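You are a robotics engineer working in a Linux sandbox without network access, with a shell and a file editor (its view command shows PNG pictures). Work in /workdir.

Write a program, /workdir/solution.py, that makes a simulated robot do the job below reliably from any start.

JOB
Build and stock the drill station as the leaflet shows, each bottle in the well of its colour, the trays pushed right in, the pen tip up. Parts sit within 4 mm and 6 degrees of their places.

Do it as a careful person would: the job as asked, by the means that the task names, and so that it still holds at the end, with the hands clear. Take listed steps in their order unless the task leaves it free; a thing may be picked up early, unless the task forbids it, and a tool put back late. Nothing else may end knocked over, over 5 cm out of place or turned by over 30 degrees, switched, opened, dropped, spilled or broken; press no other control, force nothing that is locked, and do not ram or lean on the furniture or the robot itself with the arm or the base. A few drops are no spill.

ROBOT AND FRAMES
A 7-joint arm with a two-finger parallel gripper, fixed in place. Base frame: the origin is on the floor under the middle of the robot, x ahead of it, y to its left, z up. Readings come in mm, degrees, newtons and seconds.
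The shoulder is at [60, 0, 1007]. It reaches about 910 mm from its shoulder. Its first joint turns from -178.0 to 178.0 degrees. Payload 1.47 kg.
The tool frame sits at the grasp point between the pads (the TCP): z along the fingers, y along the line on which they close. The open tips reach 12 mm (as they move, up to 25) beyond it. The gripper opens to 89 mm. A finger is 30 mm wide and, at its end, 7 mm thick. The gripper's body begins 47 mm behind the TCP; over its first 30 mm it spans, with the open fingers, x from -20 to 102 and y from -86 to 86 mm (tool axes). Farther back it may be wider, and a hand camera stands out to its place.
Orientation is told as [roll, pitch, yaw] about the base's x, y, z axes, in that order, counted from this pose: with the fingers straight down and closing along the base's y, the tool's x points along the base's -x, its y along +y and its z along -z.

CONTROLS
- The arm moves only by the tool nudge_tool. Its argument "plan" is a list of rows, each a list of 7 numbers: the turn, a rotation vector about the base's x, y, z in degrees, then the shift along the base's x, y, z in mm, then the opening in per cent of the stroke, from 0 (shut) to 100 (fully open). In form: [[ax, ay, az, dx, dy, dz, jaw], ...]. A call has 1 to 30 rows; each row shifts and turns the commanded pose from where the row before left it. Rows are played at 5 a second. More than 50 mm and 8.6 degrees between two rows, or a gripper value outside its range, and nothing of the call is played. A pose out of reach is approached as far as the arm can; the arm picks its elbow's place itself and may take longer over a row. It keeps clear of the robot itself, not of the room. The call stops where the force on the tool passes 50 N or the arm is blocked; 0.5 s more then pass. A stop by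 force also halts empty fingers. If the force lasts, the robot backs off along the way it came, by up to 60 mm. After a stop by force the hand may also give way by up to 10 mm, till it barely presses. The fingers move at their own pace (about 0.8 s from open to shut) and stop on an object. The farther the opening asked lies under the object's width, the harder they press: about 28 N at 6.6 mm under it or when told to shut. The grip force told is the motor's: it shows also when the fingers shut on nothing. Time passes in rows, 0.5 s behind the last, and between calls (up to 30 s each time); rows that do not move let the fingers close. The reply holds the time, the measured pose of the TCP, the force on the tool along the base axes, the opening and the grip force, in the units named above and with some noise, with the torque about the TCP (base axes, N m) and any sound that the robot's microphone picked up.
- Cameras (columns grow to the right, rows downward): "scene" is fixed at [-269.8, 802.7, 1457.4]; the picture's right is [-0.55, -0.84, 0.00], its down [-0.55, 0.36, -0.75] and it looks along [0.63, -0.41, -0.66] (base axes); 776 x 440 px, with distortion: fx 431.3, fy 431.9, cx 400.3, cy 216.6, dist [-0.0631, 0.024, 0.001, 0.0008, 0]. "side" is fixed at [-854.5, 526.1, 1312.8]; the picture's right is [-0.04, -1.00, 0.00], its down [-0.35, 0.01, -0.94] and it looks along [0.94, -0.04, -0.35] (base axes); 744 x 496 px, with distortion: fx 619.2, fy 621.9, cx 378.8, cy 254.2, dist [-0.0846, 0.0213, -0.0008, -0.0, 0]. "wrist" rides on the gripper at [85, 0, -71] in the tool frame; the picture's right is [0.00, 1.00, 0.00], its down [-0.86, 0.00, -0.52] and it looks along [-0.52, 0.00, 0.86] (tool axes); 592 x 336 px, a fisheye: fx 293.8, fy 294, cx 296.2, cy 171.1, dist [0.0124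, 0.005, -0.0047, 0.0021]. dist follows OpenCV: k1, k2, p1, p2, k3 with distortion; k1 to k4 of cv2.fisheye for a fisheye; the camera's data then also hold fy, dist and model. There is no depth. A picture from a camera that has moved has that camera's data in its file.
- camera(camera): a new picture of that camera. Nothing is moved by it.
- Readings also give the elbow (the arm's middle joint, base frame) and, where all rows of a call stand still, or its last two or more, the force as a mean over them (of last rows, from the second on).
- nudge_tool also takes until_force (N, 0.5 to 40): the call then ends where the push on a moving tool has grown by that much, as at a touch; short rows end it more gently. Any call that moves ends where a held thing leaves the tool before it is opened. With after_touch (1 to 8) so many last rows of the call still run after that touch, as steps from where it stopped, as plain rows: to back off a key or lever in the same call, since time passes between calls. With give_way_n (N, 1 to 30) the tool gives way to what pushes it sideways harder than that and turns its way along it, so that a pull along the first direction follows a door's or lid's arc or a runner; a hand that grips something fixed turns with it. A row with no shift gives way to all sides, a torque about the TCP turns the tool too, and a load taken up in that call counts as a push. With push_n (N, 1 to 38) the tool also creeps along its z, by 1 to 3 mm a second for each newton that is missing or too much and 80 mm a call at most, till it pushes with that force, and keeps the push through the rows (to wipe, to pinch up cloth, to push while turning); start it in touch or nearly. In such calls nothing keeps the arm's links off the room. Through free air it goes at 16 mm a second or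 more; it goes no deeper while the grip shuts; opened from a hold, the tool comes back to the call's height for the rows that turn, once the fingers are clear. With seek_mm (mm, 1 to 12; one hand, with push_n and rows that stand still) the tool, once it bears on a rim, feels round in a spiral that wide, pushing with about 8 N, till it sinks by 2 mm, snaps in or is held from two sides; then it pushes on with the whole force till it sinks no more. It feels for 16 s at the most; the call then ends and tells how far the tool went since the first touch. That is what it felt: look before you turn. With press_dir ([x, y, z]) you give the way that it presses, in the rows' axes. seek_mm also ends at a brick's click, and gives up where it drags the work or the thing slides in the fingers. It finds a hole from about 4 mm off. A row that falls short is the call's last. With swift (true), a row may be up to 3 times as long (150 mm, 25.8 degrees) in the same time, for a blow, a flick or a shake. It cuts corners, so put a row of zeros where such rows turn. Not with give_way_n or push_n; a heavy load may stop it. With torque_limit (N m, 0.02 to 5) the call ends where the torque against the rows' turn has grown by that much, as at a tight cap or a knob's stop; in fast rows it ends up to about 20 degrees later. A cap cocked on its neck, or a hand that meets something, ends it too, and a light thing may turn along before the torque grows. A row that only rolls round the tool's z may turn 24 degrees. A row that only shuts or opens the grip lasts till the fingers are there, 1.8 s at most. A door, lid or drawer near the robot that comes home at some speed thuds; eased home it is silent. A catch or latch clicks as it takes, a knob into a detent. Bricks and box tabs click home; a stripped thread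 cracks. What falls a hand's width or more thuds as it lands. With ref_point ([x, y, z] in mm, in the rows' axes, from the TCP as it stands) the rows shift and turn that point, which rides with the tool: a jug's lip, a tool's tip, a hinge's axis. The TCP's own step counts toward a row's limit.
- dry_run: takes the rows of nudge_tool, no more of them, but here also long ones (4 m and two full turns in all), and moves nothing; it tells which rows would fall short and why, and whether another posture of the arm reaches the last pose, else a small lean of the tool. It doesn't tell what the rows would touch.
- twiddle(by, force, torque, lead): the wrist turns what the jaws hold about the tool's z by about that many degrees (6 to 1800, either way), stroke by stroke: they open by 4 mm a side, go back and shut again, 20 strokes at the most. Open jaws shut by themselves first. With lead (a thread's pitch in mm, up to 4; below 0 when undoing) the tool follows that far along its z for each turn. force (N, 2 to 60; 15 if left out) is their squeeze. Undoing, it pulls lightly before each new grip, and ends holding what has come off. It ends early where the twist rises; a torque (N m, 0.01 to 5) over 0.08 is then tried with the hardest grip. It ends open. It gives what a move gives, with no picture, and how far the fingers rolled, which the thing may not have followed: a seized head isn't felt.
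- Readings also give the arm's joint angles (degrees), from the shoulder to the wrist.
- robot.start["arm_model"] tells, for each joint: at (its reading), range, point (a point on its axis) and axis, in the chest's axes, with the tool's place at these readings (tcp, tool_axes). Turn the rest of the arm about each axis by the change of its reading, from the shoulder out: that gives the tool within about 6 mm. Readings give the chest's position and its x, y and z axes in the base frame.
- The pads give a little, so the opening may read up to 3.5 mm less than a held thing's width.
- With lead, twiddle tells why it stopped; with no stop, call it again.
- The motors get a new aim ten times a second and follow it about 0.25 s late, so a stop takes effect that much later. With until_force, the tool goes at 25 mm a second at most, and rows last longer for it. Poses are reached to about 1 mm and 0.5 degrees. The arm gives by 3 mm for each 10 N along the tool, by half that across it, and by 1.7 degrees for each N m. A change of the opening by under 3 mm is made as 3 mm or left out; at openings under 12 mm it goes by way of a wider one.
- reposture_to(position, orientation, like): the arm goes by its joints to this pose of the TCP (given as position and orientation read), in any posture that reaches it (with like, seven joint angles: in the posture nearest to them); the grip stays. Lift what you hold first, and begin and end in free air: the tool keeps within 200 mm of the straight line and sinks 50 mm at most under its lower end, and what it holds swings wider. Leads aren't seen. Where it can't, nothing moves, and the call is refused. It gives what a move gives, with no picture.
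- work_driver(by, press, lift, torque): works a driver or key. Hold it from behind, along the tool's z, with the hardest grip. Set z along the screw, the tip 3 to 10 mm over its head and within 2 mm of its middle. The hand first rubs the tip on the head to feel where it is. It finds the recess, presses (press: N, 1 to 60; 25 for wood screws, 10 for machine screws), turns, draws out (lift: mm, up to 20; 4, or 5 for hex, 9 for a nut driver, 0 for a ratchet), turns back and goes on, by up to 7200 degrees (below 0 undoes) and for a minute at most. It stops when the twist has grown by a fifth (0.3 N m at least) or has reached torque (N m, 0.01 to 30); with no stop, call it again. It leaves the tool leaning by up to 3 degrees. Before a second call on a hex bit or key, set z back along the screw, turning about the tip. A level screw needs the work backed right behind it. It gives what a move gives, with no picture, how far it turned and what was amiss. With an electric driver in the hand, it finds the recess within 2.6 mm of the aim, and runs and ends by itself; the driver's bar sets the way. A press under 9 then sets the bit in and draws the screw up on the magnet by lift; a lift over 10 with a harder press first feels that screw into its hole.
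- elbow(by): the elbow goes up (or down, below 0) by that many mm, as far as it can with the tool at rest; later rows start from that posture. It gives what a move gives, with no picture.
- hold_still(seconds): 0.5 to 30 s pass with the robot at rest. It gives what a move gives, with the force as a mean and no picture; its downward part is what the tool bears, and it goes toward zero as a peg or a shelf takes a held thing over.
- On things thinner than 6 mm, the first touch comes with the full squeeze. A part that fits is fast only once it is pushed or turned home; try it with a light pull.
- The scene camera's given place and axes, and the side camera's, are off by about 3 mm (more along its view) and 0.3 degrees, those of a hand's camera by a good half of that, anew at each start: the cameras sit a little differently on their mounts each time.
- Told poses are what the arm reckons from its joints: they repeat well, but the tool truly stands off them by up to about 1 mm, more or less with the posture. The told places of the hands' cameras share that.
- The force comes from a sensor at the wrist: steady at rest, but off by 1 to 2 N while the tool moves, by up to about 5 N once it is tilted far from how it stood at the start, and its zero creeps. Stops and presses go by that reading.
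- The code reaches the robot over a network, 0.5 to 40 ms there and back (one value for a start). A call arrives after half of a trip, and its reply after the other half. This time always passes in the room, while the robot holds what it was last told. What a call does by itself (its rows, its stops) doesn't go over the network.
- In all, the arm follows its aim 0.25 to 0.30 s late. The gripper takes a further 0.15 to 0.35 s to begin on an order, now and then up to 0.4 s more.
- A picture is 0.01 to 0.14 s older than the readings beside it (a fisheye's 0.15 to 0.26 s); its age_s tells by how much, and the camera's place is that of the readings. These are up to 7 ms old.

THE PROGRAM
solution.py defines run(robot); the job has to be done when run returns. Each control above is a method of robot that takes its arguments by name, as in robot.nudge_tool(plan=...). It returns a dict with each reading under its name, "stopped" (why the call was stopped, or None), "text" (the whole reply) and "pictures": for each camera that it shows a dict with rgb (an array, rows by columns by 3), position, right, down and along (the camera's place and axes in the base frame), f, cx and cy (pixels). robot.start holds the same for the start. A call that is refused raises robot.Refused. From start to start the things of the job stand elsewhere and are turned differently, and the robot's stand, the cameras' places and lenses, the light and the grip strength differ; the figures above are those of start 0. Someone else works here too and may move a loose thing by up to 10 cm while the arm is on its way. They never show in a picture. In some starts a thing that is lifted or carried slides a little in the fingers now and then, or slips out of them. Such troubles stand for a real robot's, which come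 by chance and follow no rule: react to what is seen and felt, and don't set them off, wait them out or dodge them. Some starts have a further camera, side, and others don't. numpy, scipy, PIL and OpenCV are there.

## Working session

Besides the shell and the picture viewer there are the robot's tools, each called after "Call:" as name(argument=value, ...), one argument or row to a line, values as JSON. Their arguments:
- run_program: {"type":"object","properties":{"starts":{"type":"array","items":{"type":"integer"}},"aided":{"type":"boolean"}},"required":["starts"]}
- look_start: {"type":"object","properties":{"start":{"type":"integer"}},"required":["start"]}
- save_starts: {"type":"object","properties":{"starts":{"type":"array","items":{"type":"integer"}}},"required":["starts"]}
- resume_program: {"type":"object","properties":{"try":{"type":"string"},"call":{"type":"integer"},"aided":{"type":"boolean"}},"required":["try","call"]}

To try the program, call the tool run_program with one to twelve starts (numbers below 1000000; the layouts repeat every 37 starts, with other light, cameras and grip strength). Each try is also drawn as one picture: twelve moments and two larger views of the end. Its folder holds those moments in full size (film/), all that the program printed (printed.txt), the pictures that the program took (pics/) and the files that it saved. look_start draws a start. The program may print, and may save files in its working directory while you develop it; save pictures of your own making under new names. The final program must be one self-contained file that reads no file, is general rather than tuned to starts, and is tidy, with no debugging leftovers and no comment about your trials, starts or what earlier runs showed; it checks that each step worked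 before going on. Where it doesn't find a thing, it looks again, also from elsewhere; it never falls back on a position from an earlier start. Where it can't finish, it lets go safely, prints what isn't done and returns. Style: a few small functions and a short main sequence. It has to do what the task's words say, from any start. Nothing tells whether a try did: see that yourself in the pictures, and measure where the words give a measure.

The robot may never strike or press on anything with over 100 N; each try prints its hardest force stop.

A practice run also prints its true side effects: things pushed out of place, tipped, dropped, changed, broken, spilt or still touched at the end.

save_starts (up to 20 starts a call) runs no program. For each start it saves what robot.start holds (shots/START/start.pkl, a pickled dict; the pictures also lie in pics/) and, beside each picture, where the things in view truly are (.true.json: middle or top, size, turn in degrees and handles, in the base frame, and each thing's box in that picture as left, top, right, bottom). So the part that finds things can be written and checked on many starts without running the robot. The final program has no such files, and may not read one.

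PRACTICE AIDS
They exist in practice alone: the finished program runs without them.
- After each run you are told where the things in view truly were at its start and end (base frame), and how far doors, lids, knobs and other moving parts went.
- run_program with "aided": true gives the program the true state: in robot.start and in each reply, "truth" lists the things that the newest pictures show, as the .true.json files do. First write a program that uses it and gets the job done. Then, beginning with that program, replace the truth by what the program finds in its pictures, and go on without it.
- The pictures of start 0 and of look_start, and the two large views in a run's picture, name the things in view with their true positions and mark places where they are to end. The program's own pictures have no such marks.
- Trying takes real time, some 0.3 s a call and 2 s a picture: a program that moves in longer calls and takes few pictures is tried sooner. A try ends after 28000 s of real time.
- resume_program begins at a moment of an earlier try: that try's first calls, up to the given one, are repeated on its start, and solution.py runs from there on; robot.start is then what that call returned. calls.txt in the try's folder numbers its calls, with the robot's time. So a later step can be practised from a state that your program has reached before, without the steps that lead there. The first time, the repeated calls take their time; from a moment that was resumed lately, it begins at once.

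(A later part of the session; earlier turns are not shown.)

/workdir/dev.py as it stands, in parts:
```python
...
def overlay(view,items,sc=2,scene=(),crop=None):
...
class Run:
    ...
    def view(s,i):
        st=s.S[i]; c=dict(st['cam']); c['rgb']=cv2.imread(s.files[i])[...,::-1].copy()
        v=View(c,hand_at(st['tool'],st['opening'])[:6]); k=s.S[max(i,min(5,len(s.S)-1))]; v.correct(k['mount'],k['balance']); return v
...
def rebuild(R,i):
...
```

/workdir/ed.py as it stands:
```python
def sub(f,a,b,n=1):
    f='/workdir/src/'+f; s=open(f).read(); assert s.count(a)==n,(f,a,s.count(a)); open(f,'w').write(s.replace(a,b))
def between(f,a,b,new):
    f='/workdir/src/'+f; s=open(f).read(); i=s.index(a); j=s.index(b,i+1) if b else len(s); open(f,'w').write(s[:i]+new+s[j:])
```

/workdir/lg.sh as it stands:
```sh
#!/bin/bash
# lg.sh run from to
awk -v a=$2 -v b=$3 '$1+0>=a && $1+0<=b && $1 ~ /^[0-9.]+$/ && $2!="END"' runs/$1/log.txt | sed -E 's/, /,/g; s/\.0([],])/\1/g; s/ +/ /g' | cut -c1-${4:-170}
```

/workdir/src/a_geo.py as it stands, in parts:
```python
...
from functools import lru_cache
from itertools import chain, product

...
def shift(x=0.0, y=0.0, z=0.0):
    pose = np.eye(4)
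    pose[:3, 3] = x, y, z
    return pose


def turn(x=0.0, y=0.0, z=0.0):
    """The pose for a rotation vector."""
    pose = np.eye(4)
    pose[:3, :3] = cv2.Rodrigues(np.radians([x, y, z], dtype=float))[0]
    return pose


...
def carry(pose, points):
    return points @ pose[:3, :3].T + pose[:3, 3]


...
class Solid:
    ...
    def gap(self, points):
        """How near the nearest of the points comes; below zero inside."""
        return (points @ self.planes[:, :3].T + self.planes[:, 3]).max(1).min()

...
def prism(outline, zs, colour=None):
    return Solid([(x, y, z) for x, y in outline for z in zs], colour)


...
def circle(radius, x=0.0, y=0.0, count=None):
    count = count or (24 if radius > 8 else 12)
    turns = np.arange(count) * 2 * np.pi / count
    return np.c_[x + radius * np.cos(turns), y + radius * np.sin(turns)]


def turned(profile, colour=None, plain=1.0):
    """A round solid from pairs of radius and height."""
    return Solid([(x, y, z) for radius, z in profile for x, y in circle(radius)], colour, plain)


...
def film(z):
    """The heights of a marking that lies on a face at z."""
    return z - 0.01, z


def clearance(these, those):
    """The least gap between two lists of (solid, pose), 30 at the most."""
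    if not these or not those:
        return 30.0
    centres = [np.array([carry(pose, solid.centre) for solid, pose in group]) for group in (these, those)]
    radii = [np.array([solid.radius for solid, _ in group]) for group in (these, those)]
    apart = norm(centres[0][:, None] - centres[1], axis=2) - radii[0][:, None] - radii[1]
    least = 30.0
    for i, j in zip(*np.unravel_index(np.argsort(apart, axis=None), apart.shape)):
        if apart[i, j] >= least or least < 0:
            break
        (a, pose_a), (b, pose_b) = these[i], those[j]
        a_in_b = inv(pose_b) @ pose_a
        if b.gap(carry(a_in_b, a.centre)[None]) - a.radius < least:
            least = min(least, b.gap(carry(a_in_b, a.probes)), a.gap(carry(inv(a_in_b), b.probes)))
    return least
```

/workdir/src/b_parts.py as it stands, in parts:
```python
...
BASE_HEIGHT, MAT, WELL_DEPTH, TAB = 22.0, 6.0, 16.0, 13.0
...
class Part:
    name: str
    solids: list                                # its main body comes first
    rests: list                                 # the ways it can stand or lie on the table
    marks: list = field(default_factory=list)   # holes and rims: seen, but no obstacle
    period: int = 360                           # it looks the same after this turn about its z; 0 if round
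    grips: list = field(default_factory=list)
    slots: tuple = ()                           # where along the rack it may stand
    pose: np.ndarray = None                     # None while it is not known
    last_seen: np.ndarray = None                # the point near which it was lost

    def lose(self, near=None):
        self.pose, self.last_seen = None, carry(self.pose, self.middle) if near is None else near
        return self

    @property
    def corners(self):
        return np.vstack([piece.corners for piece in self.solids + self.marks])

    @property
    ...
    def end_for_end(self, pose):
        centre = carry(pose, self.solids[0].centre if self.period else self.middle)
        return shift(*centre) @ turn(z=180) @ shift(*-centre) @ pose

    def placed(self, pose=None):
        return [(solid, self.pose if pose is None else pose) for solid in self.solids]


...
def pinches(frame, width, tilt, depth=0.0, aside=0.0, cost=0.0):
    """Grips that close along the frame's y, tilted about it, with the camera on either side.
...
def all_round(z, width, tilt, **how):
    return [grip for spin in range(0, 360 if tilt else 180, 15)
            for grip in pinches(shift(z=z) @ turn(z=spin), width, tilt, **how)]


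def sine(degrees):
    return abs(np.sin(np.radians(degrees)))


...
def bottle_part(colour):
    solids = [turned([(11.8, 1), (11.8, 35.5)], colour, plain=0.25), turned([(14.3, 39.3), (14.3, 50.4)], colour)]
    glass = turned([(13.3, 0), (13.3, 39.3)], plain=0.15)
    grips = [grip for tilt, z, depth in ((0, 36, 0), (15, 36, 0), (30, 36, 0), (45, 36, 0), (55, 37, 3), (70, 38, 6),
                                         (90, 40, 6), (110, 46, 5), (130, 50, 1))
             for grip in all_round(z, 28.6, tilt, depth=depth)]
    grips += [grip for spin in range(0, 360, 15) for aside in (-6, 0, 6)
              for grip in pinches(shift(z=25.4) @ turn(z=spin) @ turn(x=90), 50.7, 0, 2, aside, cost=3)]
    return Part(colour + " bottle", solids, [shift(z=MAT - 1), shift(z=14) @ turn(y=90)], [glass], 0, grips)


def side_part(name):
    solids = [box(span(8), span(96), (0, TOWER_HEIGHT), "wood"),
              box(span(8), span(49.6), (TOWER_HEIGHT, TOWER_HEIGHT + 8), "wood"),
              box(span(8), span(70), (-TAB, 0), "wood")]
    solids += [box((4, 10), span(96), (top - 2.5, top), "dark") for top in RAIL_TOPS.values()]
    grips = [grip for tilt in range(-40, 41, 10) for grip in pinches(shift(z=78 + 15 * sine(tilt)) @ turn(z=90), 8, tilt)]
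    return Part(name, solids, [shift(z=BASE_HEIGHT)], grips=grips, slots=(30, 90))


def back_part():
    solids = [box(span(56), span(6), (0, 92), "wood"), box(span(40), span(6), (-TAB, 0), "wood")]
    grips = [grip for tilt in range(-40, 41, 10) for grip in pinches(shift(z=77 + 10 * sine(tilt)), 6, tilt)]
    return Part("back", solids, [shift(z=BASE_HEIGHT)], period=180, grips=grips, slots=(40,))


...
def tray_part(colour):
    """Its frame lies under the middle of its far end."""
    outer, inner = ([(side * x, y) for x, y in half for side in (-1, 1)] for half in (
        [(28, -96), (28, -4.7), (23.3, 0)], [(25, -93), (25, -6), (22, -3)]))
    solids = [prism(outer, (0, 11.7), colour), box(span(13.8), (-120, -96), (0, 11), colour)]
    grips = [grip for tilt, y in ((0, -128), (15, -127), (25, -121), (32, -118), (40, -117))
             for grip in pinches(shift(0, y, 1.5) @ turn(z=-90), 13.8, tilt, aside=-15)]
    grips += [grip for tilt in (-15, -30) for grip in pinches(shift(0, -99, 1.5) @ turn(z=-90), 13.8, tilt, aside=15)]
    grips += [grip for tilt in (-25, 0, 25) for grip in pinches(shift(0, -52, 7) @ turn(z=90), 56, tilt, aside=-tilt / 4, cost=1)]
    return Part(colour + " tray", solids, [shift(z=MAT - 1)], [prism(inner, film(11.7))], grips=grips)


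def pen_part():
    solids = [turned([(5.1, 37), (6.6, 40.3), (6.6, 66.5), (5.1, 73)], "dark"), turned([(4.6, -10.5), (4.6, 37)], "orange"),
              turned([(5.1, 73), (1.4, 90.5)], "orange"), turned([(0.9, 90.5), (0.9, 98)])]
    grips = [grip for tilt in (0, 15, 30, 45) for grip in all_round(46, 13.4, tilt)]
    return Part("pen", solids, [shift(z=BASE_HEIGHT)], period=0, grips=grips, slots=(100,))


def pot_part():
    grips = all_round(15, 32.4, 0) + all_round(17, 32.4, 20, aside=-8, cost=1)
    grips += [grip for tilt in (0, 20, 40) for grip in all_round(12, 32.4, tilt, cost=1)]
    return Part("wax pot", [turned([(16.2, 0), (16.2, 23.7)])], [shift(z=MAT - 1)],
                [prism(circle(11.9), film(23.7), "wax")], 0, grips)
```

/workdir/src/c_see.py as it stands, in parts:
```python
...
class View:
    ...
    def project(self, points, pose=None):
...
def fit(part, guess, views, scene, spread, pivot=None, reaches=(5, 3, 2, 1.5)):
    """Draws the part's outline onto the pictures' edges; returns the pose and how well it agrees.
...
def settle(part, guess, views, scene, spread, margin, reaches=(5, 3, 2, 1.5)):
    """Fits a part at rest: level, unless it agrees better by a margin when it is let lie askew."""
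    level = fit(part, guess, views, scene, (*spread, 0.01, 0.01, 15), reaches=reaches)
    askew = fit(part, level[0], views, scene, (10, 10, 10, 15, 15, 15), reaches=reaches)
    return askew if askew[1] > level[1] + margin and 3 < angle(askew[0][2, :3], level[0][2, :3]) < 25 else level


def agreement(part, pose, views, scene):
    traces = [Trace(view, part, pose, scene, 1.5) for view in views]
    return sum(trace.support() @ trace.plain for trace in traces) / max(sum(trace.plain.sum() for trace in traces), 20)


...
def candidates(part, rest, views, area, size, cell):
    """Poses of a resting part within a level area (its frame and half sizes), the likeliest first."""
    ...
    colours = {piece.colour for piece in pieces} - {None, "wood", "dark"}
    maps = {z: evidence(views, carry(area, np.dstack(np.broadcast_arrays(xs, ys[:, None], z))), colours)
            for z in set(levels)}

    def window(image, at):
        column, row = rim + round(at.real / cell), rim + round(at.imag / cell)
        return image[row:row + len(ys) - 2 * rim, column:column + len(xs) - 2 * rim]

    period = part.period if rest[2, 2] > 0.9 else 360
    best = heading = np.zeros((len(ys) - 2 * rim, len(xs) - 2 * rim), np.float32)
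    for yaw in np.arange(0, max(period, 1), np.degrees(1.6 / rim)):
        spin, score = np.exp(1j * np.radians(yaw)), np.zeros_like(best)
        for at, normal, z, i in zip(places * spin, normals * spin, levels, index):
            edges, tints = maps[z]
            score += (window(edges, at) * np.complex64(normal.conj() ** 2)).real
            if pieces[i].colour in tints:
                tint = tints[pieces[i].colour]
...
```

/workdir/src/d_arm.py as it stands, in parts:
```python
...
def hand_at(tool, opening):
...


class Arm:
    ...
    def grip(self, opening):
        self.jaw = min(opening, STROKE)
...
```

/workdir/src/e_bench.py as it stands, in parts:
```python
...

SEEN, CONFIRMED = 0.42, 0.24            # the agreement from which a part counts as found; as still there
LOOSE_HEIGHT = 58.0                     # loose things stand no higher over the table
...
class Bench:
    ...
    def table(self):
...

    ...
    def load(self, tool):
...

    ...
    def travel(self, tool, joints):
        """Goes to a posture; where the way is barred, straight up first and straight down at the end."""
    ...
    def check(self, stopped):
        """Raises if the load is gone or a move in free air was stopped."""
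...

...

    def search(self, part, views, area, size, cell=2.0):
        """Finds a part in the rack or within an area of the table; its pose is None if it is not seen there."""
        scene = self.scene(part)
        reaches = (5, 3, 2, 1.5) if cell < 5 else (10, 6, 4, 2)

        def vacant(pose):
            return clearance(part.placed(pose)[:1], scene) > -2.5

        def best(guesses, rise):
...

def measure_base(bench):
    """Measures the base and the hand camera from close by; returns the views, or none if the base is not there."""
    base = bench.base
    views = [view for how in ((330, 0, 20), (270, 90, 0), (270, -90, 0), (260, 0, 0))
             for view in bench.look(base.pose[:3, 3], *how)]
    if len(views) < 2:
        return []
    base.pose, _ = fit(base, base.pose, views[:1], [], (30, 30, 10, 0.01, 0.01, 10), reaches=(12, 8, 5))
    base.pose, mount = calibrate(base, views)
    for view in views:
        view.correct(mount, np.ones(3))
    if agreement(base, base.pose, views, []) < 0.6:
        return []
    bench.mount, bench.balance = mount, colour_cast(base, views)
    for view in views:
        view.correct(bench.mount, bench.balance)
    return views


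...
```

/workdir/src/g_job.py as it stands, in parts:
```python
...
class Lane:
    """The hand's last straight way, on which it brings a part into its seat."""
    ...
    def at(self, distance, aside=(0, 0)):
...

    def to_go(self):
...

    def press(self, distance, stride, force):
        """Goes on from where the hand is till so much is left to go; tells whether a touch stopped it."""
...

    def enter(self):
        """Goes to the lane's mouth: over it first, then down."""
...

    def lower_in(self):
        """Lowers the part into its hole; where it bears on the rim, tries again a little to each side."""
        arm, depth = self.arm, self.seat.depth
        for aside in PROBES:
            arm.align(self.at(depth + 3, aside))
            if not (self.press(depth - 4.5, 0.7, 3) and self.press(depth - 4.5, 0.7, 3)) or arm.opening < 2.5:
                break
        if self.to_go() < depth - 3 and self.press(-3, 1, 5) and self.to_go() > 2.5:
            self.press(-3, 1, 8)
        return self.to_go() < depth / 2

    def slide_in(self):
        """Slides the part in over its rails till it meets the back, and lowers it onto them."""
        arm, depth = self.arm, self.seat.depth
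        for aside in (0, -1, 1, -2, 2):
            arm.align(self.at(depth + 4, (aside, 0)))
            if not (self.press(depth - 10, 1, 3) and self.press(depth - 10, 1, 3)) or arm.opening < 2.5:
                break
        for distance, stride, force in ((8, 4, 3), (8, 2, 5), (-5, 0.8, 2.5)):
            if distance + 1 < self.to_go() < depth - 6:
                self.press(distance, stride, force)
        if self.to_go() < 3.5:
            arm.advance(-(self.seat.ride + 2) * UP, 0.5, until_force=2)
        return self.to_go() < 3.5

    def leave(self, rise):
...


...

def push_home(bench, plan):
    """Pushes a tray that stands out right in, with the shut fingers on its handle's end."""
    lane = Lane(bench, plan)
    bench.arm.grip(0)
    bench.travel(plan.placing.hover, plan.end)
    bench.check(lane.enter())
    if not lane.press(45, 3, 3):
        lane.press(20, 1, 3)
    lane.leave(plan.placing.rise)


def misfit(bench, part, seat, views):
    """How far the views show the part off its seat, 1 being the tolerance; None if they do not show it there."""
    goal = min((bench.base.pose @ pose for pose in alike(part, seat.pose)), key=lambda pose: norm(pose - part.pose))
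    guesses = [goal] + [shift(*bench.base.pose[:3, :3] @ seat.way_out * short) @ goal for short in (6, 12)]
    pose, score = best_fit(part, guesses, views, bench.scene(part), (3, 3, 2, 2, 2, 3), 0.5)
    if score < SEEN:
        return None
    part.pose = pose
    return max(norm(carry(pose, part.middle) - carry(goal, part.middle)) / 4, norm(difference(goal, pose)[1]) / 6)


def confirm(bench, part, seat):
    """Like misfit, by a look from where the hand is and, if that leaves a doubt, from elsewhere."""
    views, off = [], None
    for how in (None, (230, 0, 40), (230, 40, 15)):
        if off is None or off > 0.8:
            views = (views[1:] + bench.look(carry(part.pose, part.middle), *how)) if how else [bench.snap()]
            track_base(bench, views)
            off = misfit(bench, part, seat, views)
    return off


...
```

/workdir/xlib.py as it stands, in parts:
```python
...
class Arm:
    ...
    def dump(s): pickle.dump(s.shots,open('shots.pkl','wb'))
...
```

```bash
cd /workdir; ./lg.sh 021_start28 276 288 | cut -c1-130;  ./lg.sh 021_start28 317 327 | cut -c1-130; echo; for s in 0 1 2 3 4 5 7 12 16 24 26 28; do echo -n "$s: "; awk '/PLAN/{n=$3 $4; l=$0; sub(/.*lean /,"",l); sub(/ .*/,"",l)} /INSERT/{ if ($NF>12 && $3=="lower_in" || $NF>22) printf "%s(%s) %s s; ",n,l,$NF}' runs/021_start$s/log.txt; echo; done
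```

```text
 276.9 glide [-63.9,15.6,54.2] err [0.1,0.1,4.2] [-0.1,-0.2,-0] F [-1.4,1.9,-0.4] w 28.5 J22,27 3 STOP 8
 278.4 glide [-64.1,15.5,54] err [-0.2,-0.1,4.1] [0,0,0] F [-1.4,2,-0.2] w 28.5 J22,27 3 STOP 5
 279.1 glide [-64.6,14.5,57.1] err [0.1,0.1,-0.3] [0.4,-0,-0.1] F [-0.5,1.6,-0.3] w 28.5 J22,27 
 281.5 glide [-64.7,14.5,53.3] err [-0,0.1,3.2] [0.3,-0.1,-0] F [-0.7,1.6,0.4] w 28.5 J22,27 3 STOP 10
 283.0 glide [-64.5,14.3,53] err [0.2,-0.2,3.1] [0,0,0] F [-0.7,1.4,0.4] w 28.5 J22,27 3 STOP 5
 283.7 glide [-64.2,13.2,57] err [-0.2,-0.1,-0.4] [0.1,0.4,0] F [-0.7,2,-0.9] w 28.5 J22,26 
 286.5 glide [-64.2,13.7,51.4] err [-0.2,0.4,1.2] [0.1,0.4,-0.1] F [-0.6,1.9,-0.4] w 28.5 J22,26 3 
 286.5 INSERT lower_in False to go 13.0 took 31
 287.6 glide [-64.3,13.4,61.8] err [-0.3,0.1,0.6] [0.1,0.4,-0.1] F [-0.5,1.9,-1] w 28.5 J22,27 
 287.6 SETBACK the orange bottle does not go in
 317.9 glide [-64.1,16.6,58.6] err [-0.6,0.4,4.8] [-0,-0,-0] F [-0.8,1.7,-0.3] w 28.5 J22,27 3 STOP 8
 319.4 glide [-64.1,16.5,58.5] err [-0,-0.1,4.3] [0,0,0] F [-1,1.7,0] w 28.5 J22,27 3 STOP 5
 320.1 glide [-64.3,14.8,61.5] err [-0.1,-0.2,-0.2] [0,0,0] F [-0.4,2.2,-0.6] w 28.5 J22,27 
 322.9 glide [-63.5,14.6,54.4] err [0.7,-0.4,-0.1] [0,0,-0.1] F [-0.6,2.1,-0.5] w 28.5 J22,27 3 
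 326.3 glide [-64,14.2,43] err [0.2,-0.9,3.2] [0,0,-0.1] F [-1.2,2.1,0.3] w 28.5 J22,26 5 STOP 15
 326.3 INSERT lower_in True to go 0.3 took 29

0: 
1: 
2: 
3: 
4: 
5: 
7: 
12: 
16: 
24: tealbottle(35/55) 60 s; 
26: 
28: orangebottle(45/45) 31 s; orangebottle(45/45) 29 s; yellowbottle(0/0) 49 s; 
```

```bash
cd /workdir; ./lg.sh 021_start28 352 412 | grep -v "STOP [1-5]$" | cut -c1-110 | grep "STOP\|fit\|INSERT\| 3 $\|MISFIT"; echo; t=$(grep "INSERT.*took 60" runs/021_start24/log.txt | cut -d. -f1); ./lg.sh 021_start24 $((t-68)) $((t+6)) | grep -v "STOP [1-5]$" | cut -c1-110 | grep "STOP\|fit\|INSERT\| 3 $\|MISFIT"
```

```text
 352.8 fit tried yellow bottle pic 33 score 0.69 d [-1.3,1.6,-0.9] [-1,-1,0]
 352.8 fit tried yellow bottle pic 33 score 0.77 d [-0.7,1,0.2] [-0.4,-0.4,-0]
 352.8 fit track_base base pic 33 score 0.95 d [-0.3,0.1,0] [-0,0,0.1]
 357.8 fit tried yellow bottle pic 34 score 0.74 d [-0.6,0.9,-0.8] [-0.4,-0.4,-0]
 357.8 fit track_base base pic 34 score 0.93 d [-0.2,0.2,0] [-0,0,0]
 361.3 glide [78.7,-1.1,63.1] err [0.1,0.1,6.1] [-0.1,-0.2,0] F [0.3,0.5,0.4] w 28.5 J2,116 3 STOP 7
 365.3 glide [79.8,-0.6,63.4] err [-0,0.5,6.5] [0.2,0.5,0] F [0.3,0.5,0.6] w 28.5 J3,115 3 STOP 7
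 370.7 glide [78.7,0.4,63.5] err [-0.5,0.4,6.2] [-0.1,-0.2,0] F [0,0.3,0.4] w 28.5 J2,116 3 STOP 6
 374.4 glide [78,0,63.2] err [0,0.1,5.3] [0,-0.1,0] F [0.4,0.4,0.6] w 28.5 J2,116 3 STOP 6
 384.7 glide [78.2,-1.9,63.2] err [0.2,0.4,5.2] [-0.1,-0.2,0] F [0.6,0.4,0.7] w 28.5 J2,116 3 STOP 6
 389.1 glide [79.6,-3.2,61.8] err [0.4,-0.9,4.7] [0.2,0.4,0] F [0.9,-0.3,0.3] w 28.5 J3,115 3 STOP 9
 393.8 glide [78.3,1.9,63.6] err [-0.2,0.5,6.2] [-0.1,-0.3,0] F [0.2,0.2,0.6] w 28.5 J2,116 3 STOP 6
 398.4 glide [80.8,0.1,63.7] err [-0,-0.1,6.2] [-0.1,-0.2,0] F [0.2,0.4,0.5] w 28.5 J2,116 3 STOP 6
 403.3 glide [81.2,-2.6,56.9] err [0.4,-0.1,-0.7] [0.2,0.4,0] F [0.3,0.6,0.1] w 28.5 J3,114 3 
 406.7 glide [81.1,-2.9,48] err [0.3,-0.5,4.5] [0.2,0.4,0] F [0.1,0.6,0.8] w 28.5 J3,114 5 STOP 14
 406.7 INSERT lower_in True to go 2.2 took 49
 411.8 fit track_base base pic 35 score 0.96 d [0.2,-0.1,-0] [-0,0,0]
 411.8 fit misfit yellow bottle pic 35 score 0.84 d [-0.4,0.4,0.5] [0.1,0.1,-0]
 411.8 MISFIT yellow bottle 0.2 [75.6,2.5,-15.5]

 551.9 swing [-125.5,-60.2,147.3] err [] [] F [-0.3,-0.1,0.1] w 28.6 J[104,20,-12,132,91,-46,-35] dJ 3 
 554.5 fit tried teal bottle pic 54 score 0.95 d [0.2,-0.6,-0.7] [0.5,-0,-0.1]
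 554.5 fit track_base base pic 54 score 0.94 d [-1.1,-1.7,-0.1] [-0,0,0.1]
 559.2 fit tried teal bottle pic 55 score 0.98 d [-0.1,0.4,-0.2] [0.8,-0.2,0]
 559.2 fit track_base base pic 55 score 0.94 d [0.2,-0,-0.2] [-0,0,-0]
 562.6 glide [-125.2,-59.6,50.1] err [0.3,-0.4,3.4] [0.3,0.1,-0.1] F [-0.2,0.1,1.2] w 28.6 J75,-9 3 STOP 9
 567.0 glide [-124.7,-58.8,50.9] err [-0.5,0.3,4.3] [-0,-0.2,-0.1] F [0.2,-0.1,1.1] w 28.6 J75,-10 3 STOP 9
 572.4 glide [-124.7,-57.8,50.9] err [0.1,0.3,4.2] [-0,0.2,0.2] F [0.2,0.1,1.1] w 28.6 J74,-10 3 STOP 9
 578.5 glide [-126.3,-57.8,51.1] err [-0.2,0.3,4.7] [0.3,-0.2,0.2] F [0.2,-0.1,1.2] w 28.6 J75,-10 3 STOP 9
 583.0 glide [-126.6,-59.9,50.2] err [0.2,-0.7,3.2] [-0.5,-0.1,-0.4] F [-0.1,-0.7,0.2] w 28.6 J77,-12 3 STOP 9
 588.6 glide [-126,-60.8,49.3] err [0.1,-0.5,2.5] [-0.1,0.2,0.2] F [-0.7,-0.4,0.5] w 28.6 J74,-10 3 STOP 10
 592.9 glide [-125,-60.1,50.2] err [-0.2,0.2,3.5] [0.2,-0.2,-0.3] F [-0.4,0.2,0.5] w 28.6 J75,-10 3 STOP 9
 597.2 glide [-125.2,-55.8,51] err [0.3,0.7,4.2] [-0,0.2,0.2] F [-0.2,0,1.3] w 28.6 J74,-10 3 STOP 8
 601.6 glide [-123.3,-57.5,51.1] err [-0,0.4,4.2] [-0,0.2,0.2] F [-0.3,0,1.5] w 28.6 J74,-10 3 STOP 8
 607.7 glide [-123.4,-60.9,51.2] err [-0.2,-0.4,4.5] [-0,0.1,0.1] F [-0.3,0.3,1.5] w 28.6 J74,-10 3 STOP 8
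 614.4 glide [-125.7,-61.7,48.5] err [-0.2,0,1.3] [0.2,-0.1,-0.2] F [-0.9,-0.4,0.3] w 28.6 J75,-10 3 STOP 11
 615.6 glide [-125.4,-61.6,46.5] err [0.3,0.2,-0.2] [-0.1,0.1,0.1] F [-0.7,-0.3,0.1] w 28.6 J74,-9 3 
 619.0 glide [-125.6,-61.7,35.9] err [0.1,0.1,3.4] [-0.1,0.1,0.1] F [0,-0.3,1.2] w 28.6 J73,-7 5 STOP 14
 619.0 INSERT lower_in True to go 0.7 took 60
 623.6 fit track_base base pic 56 score 0.94 d [-0.2,0.1,-0.1] [-0,0,-0]
 623.6 fit misfit teal bottle pic 56 score 0.81 d [0.5,0.5,-0.2] [-0,0.1,-0.1]
 623.6 MISFIT teal bottle 0.17 [-120.6,-42.5,-16.2]
```

```bash
cd /workdir; cp -r src src_021; python - <<'EOF'
from ed import *
sub('a_geo.py','''    """The least gap between two lists of (solid, pose), 30 at the most."""''','''    """The least gap between two lists of (solid, pose): 30 at the most, and only roughly under -3."""''')
sub('a_geo.py','if apart[i, j] >= least or least < 0:','if apart[i, j] >= least or least < -3:')
sub('b_parts.py','((0, -128), (15, -127), (25, -121), (32, -118), (40, -117))','((0, -128), (15, -127), (15, -130), (25, -121), (32, -118), (40, -117))')
sub('g_job.py','''            if not (self.press(depth - 4.5, 0.7, 3) and self.press(depth - 4.5, 0.7, 3)) or arm.opening < 2.5:
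                break
        if self.to_go() < depth - 3 and self.press(-3, 1, 5) and self.to_go() > 2.5:
            self.press(-3, 1, 8)
        return self.to_go() < depth / 2
''','''            if not (self.press(depth - 4.5, 0.7, 3) and self.press(depth - 4.5, 0.7, 3)):
                if self.press(-3, 1, 5) and self.to_go() > 2.5:
                    self.press(-3, 1, 8)
                return self.to_go() < depth / 2
            if arm.opening < 2.5:
                break
        return False
''')
sub('g_job.py','''        """Slides the part in over its rails till it meets the back, and lowers it onto them."""''','''        """Slides the part in over its rails as far as the back, and lowers it onto them."""''')
sub('g_job.py','''((8, 4, 3), (8, 2, 5), (-5, 0.8, 2.5)):
            if distance + 1 < self.to_go() < depth - 6:''','''((8, 4, 3), (8, 2, 5), (0, 0.8, 2.5), (0, 0.8, 2.5)):
            if distance + 1 < self.to_go() < depth - 6:''')
sub('g_job.py','''def push_home(bench, plan):
    """Pushes a tray that stands out right in, with the shut fingers on its handle's end."""
    lane = Lane(bench, plan)
    bench.arm.grip(0)
    bench.travel(plan.placing.hover, plan.end)
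    bench.check(lane.enter())
    if not lane.press(45, 3, 3):
        lane.press(20, 1, 3)
    lane.leave(plan.placing.rise)
''','''def push_home(bench, part, plan):
    """Pushes a tray that stands out right in, with the shut fingers on its handle's end."""
    lane, tray = Lane(bench, plan), part.placed(bench.base.pose @ plan.goal)
    bench.arm.grip(0)
    bench.travel(plan.placing.hover, plan.end)
    bench.check(lane.enter())
    lane.press(next(distance for distance in range(120) if clearance(hand_at(lane.at(distance), 0), tray) > -0.5), 2, 4)
    lane.leave(plan.placing.rise)
''')
sub('g_job.py','push_home(bench, plan)\n        off','push_home(bench, part, plan)\n        off')
sub('g_job.py','for how in (None, (230, 0, 40), (230, 40, 15)):','for how in (None, (230, 0, 40), (230, 120, 25), (230, -120, 25)):')
sub('g_job.py','''    if score < SEEN:
        return None
    part.pose = pose''','''    if score < (SEEN + CONFIRMED) / 2:
        return None
    part.pose = pose''')
EOF
cat > t40.py <<'EOF'
from dev import *
ims=[]
for s in (4,28):
    R=Run(f'021_start{s}')
    I=[k for k,st in enumerate(R.S) if k>20 and st['poses']['pen'] is None]
    print(s,I); ims.append(np.hstack([R.view(i).lens['rgb'] for i in I[:3]]))
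cv2.imwrite('a.png',np.vstack(ims)[...,::-1])
EOF
python t40.py
```

```text
4 [117, 118, 119, 120, 121, 122, 123, 124]
28 [113, 114, 115, 116, 117, 118, 119, 120]
```

View /workdir/a.png

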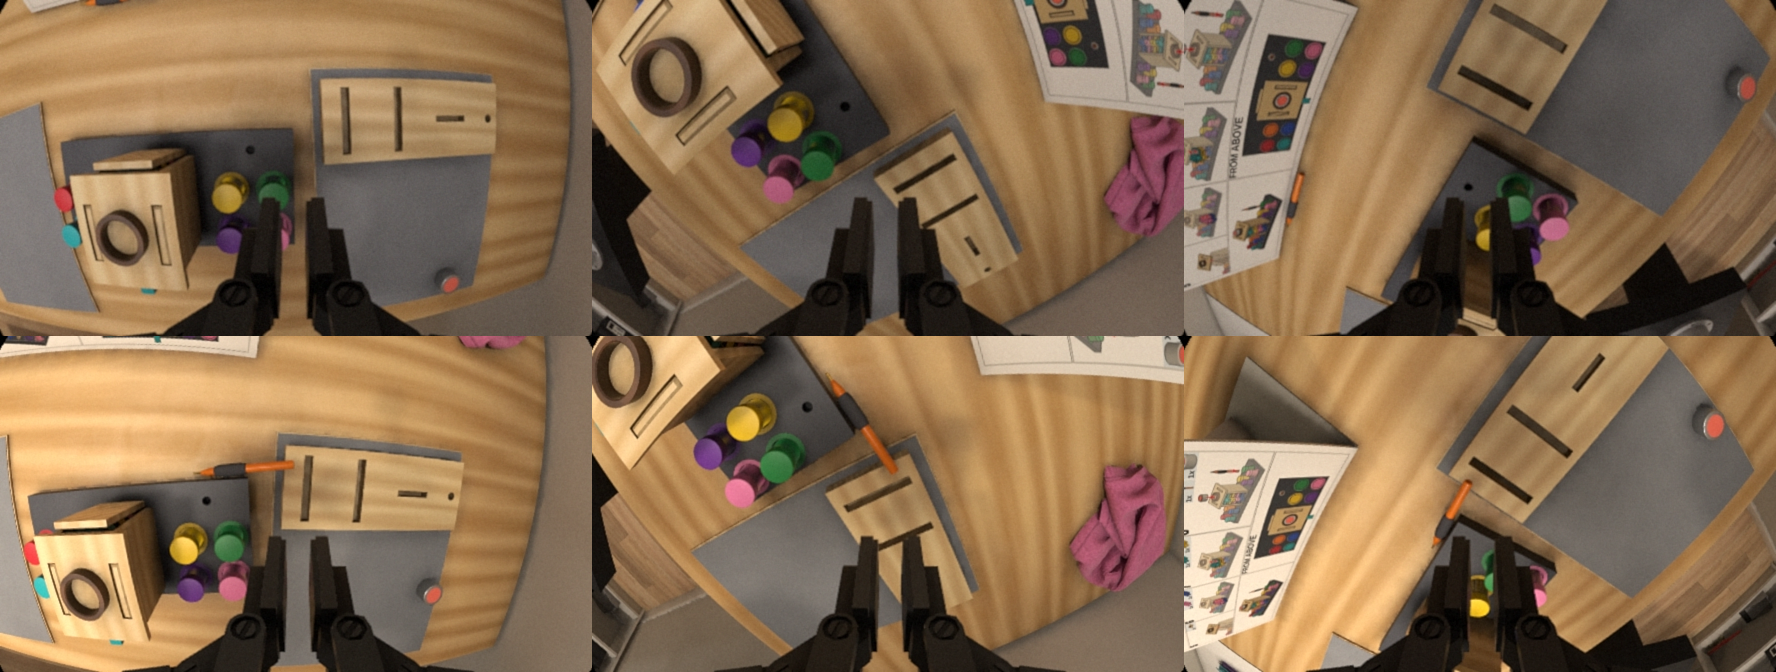

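```bash
cd /workdir; python - <<'EOF'
from ed import *
# ---- parts
sub('b_parts.py','''    rests: list                                 # the ways it can stand or lie on the table
''','''    rests: list                                 # the ways it can stand or lie, the right way up first
''')
sub('b_parts.py','''    last_seen: np.ndarray = None                # the point near which it was lost
''','''    last_seen: np.ndarray = None                # the point near which it was lost
    berth: np.ndarray = None                    # its pose in the rack
''')
sub('b_parts.py','''    def placed(self, pose=None):''','''    def resting(self, pose, height=0.0):
        """The part turned as in this pose, its middle over the origin and its lowest point at the height."""
        return shift(*-carry(pose, self.middle)[:2], height - carry(pose, self.corners)[:, 2].min()) @ pose

    def tumbles(self):
        """The ways it can lie after a fall: on other things, or leaning on them."""
        return ([self.resting(rest, height) for rest in self.rests for height in (12, 24, 40, 56)]
                + [self.resting(turn(y=tilt) @ turn(z=spin), height) for tilt in range(22, 170, 22) for height in (3, 22)
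                   for spin in np.arange(0, self.period or 1, 28 / sine(tilt))])

    def placed(self, pose=None):''')
sub('b_parts.py','''    return Part(colour + " bottle", solids, [shift(z=MAT - 1), shift(z=14) @ turn(y=90)], [glass], 0, grips)''',
'''    rests = [shift(z=MAT - 1), shift(z=14) @ turn(y=90), shift(z=53) @ turn(y=180)]
    return Part(colour + " bottle", solids, rests, [glass], 0, grips)''')
sub('b_parts.py','''    return Part(name, solids, [shift(z=BASE_HEIGHT)], grips=grips, slots=(30, 90))''',
'''    grips += [grip for end, z, tilt in product((-1, 1), (20, 41, 62), range(40, 141, 25))
              for grip in pinches(shift(3, 36 * end, z) @ turn(z=90), 14, end * tilt, cost=12)]
    grips += [grip for end, (tilt, z) in product((-1, 1), ((15, 96.5), (35, 99.3), (45, 101.2), (55, 104)))
              for grip in pinches(shift(-2.5 * end, 0, z), 49.6, end * tilt, aside=15 * end, cost=12)]
    grips += [grip for end in (-1, 1) for grip in pinches(shift(0, 0, -16.5), 70, 90 * end, 2.5, cost=14)]
    rests = [shift(z=BASE_HEIGHT), shift(z=6) @ turn(y=-90), shift(z=12) @ turn(y=90)]
    return Part(name, solids, rests, grips=grips, slots=(30, 90))''')
sub('b_parts.py','''    return Part("back", solids, [shift(z=BASE_HEIGHT)], period=180, grips=grips, slots=(40,))''',
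'''    grips += [grip for end, z, tilt in product((-1, 1), (20, 60), range(60, 151, 30))
              for grip in pinches(shift(16 * end, 0, z), 6, end * tilt, cost=12)]
    grips += [grip for end, z, (tilt, aside) in product((-1, 1), (45, 75), ((35, 15), (45, 15), (55, 15), (90, 0)))
              for grip in pinches(shift(0, -1.7 * end, z) @ turn(z=90), 56, end * tilt, aside=aside * end, cost=12)]
    return Part("back", solids, [shift(z=BASE_HEIGHT), shift(z=5) @ turn(x=90)], period=180, grips=grips, slots=(40,))''')
sub('b_parts.py','''    return Part("pen", solids, [shift(z=BASE_HEIGHT)], period=0, grips=grips, slots=(100,))''',
'''    grips += [grip for tilt, aside in ((35, 9.5), (45, 8.6), (55, 7.2))
              for grip in all_round(48, 13.4, tilt, aside=aside, cost=4)]
    grips += [grip for z, width in ((5, 9.2), (22, 9.2), (53, 13.4)) for grip in all_round(z, width, 90, depth=3.5, cost=4)]
    return Part("pen", solids, [shift(z=BASE_HEIGHT), shift(z=8) @ turn(y=90)], period=0, grips=grips, slots=(100,))''')
sub('b_parts.py','''    grips += [grip for tilt in (0, 20, 40) for grip in all_round(12, 32.4, tilt, cost=1)]
    return Part("wax pot", [turned([(16.2, 0), (16.2, 23.7)])], [shift(z=MAT - 1)],
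                [prism(circle(11.9), film(23.7), "wax")], 0, grips)''','''    grips += [grip for tilt in (0, 20, 45, 90, 135) for grip in all_round(12, 32.4, tilt, cost=1)]
    return Part("wax pot", [turned([(16.2, 0), (16.2, 23.7)])], [shift(z=MAT - 1), shift(z=19) @ turn(y=90)],
                [prism(circle(11.9), film(23.7), "wax")], 0, grips)''')
sub('c_see.py','period = part.period if rest[2, 2] > 0.9 else 360','period = part.period if abs(rest[2, 2]) > 0.99 else 360')
# ---- search
between('e_bench.py','    def search(self, part, views, area, size, cell=2.0):','def measure_base(bench):','''    def vacant(self, part, pose):
        """Tells whether the part could be at this pose for all the other things; the base has hollows."""
        sunk = self.base.pose is not None and part is not self.base and \\
            self.base.solids[0].gap(carry(inv(self.base.pose) @ pose, part.middle)[None]) < 0
        return not sunk and clearance(part.placed(pose)[:1], self.scene(part, self.base)) > -2.5

    def likeliest(self, part, guesses, views, spread):
        """The best fit from guesses that are off by up to spread, and how well it agrees."""
        scene, reaches = self.scene(part), (5, 3, 2, 1.5) if spread[0] < 25 else (10, 6, 4, 2)
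        found = [settle(part, guess, views, scene, spread, 0.04, reaches) for guess in guesses]
        found += [settle(part, part.end_for_end(pose), views, scene, spread, 0.04, reaches)
                  for pose, _ in sorted(found, key=score_of)[-2:]]
        return max([entry for entry in found if self.vacant(part, entry[0])] + [(None, 0)], key=score_of)

    def guesses(self, part, rests, views, area, size, cell, count):
        for rest in rests:
            poses = candidates(part, rest, views, area, size, cell)
            yield from islice((pose for pose in poses if self.vacant(part, pose)), count)

    def grounded(self, part, pose, views):
        """The pose refitted at the height of the table or a mat, if it is about there."""
        height = carry(inv(self.table) @ pose, part.corners)[:, 2].min()
        above = min(height, height - MAT, key=abs)
        if above > 4:
            return pose
        return fit(part, shift(z=-above) @ pose, views, self.scene(part), (8, 8, 0.01, 0.01, 0.01, 5))[0]

    def search(self, part, views, area, size, cell=2.0):
        """Finds a part in the rack or within an area of the table; its pose is None if it is not seen there."""
        slots = [] if self.rack.pose is None else [self.rack.pose @ shift(end * slot) @ turn(z=spin)
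                                                   for slot in part.slots for end in (-1, 1) for spin in (0, 180)]
        pose, score = self.likeliest(part, [slot for slot in slots if self.vacant(part, slot)], views, (10, 10, 0.5))
        if score > SEEN:
            part.berth = part.pose = pose
            return True
        guesses = self.guesses(part, part.rests, views, area, size, cell, int(2 * cell))
        pose, score = self.likeliest(part, guesses, views, [5 * cell] * 3)
        if score < SURE and part.last_seen is not None:
            guesses = self.guesses(part, part.tumbles(), views, area, size, 3.0, 1)
            askew, better = self.likeliest(part, guesses, views, (25, 25, 25))
            if better > max(score, SEEN) + 0.08:
                pose, score = askew, better
        part.pose = None if score < SEEN else self.grounded(part, pose, views) if cell < 4 else pose
        return part.pose is not None


''')
sub('e_bench.py','''SEEN, CONFIRMED = 0.42, 0.24            # the agreement from which a part counts as found; as still there''',
'''SURE, SEEN, CONFIRMED = 0.62, 0.42, 0.24    # the agreement that ends a search; counts as found; as still there''')
sub('a_geo.py','from itertools import chain, product','from itertools import chain, islice, product')
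EOF
grep -n "def between" -A8 ed.py
cat > t41.py <<'EOF'
from dev import *
import time
ims=[]
for s in (4,28):
    R=Run(f'021_start{s}')
    I=[k for k,st in enumerate(R.S) if k>20 and st['poses']['pen'] is None]
    bench,N,seats=rebuild(R,I[0]); p=N['pen']; near=R.S[I[0]]['tool'][:3,3]; 
    near=carry(bench.base.pose,np.array([150,60,0] if s==4 else [197,70,0.])); p.last_seen=near
    area = shift(*near[:2] - bench.table[:2, 3]) @ bench.table
    for size,n in ((150,2),(220,4),(420,8)):
        t=time.time(); V=[R.view(i) for i in I[:n]]
        r=bench.search(p,V,area,(size,min(size,280)))
        print(s,size,r,'%.0fs'%(time.time()-t),r and ((inv(bench.base.pose)@p.pose)[:3,2:].T.round(2).tolist(),agreement(p,p.pose,V,bench.scene(p))))
        if r: break
    if r:
        ims.append(np.hstack([overlay(R.view(i),[(p,p.pose)],1,bench.scene(p)) for i in I[:3]]))
        pickle.dump(p.pose,open(f'pen{s}.pkl','wb')); print([(t.name,round(clearance(p.placed(),t.placed()),1)) for t in bench.things if t.pose is not None and clearance(p.placed(),t.placed())<10], (inv(bench.base.pose)@N['leaflet'].pose)[:3,3])
cv2.imwrite('a.png',np.vstack(ims)[...,::-1])
EOF
python t41.py
```

```text
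3:def between(f,a,b,new):
4-    f='/workdir/src/'+f; s=open(f).read(); i=s.index(a); j=s.index(b,i+1) if b else len(s); open(f,'w').write(s[:i]+new+s[j:])
4 150 False 8s False
4 220 True 4s ([[-1.0, 0.02, -0.0], [-20.76, 233.43, -15.4]], np.float64(0.6439957094737011))
[('leaflet', np.float64(6.8)), ('pen', np.float64(-4.4))] [ -5.4785244  246.91904509 -12.88085766]
28 150 True 2s ([[-1.0, -0.03, -0.0], [179.65, 75.61, -15.4]], np.float64(0.7187773044583444))
[('base', np.float64(1.8)), ('rack', np.float64(-5.2)), ('pen', np.float64(-4.4))] [-52.97811097 239.41923164 -11.93037423]
```

View /workdir/a.png

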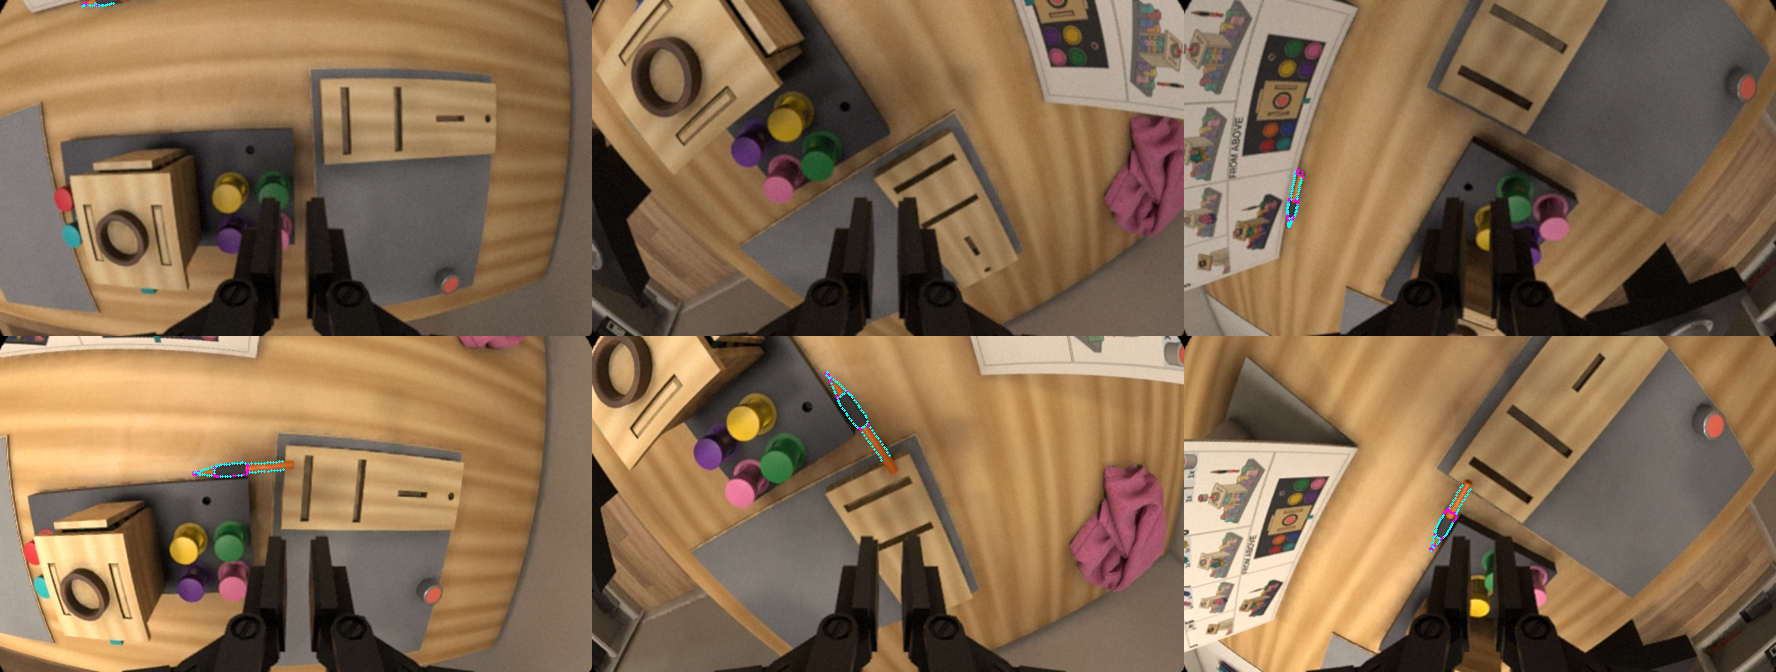

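```bash
cd /workdir; cat > t42.py <<'EOF'
from dev import *
R=Run('021_start4'); I=[k for k,st in enumerate(R.S) if k>20 and st['poses']['pen'] is None]
bench,N,seats=rebuild(R,I[0]); p=N['pen']; P=pickle.load(open('pen4.pkl','rb')); ims=[]
for i in I:
    v=R.view(i); u=v.project(carry(P,p.middle)[None])[0]
    if 20<u[0]<570 and 15<u[1]<320:
        im=overlay(v,[(N['leaflet'],N['leaflet'].pose)],5); im=cv2.copyMakeBorder(im,250,250,250,250,cv2.BORDER_CONSTANT); a=(u*5).astype(int); ims.append(im[a[1]+50:a[1]+450,a[0]+50:a[0]+450])
cv2.imwrite('a.png',np.hstack(ims[:4])[...,::-1]); print(len(ims))
EOF
python t42.py
```

```text
3
```

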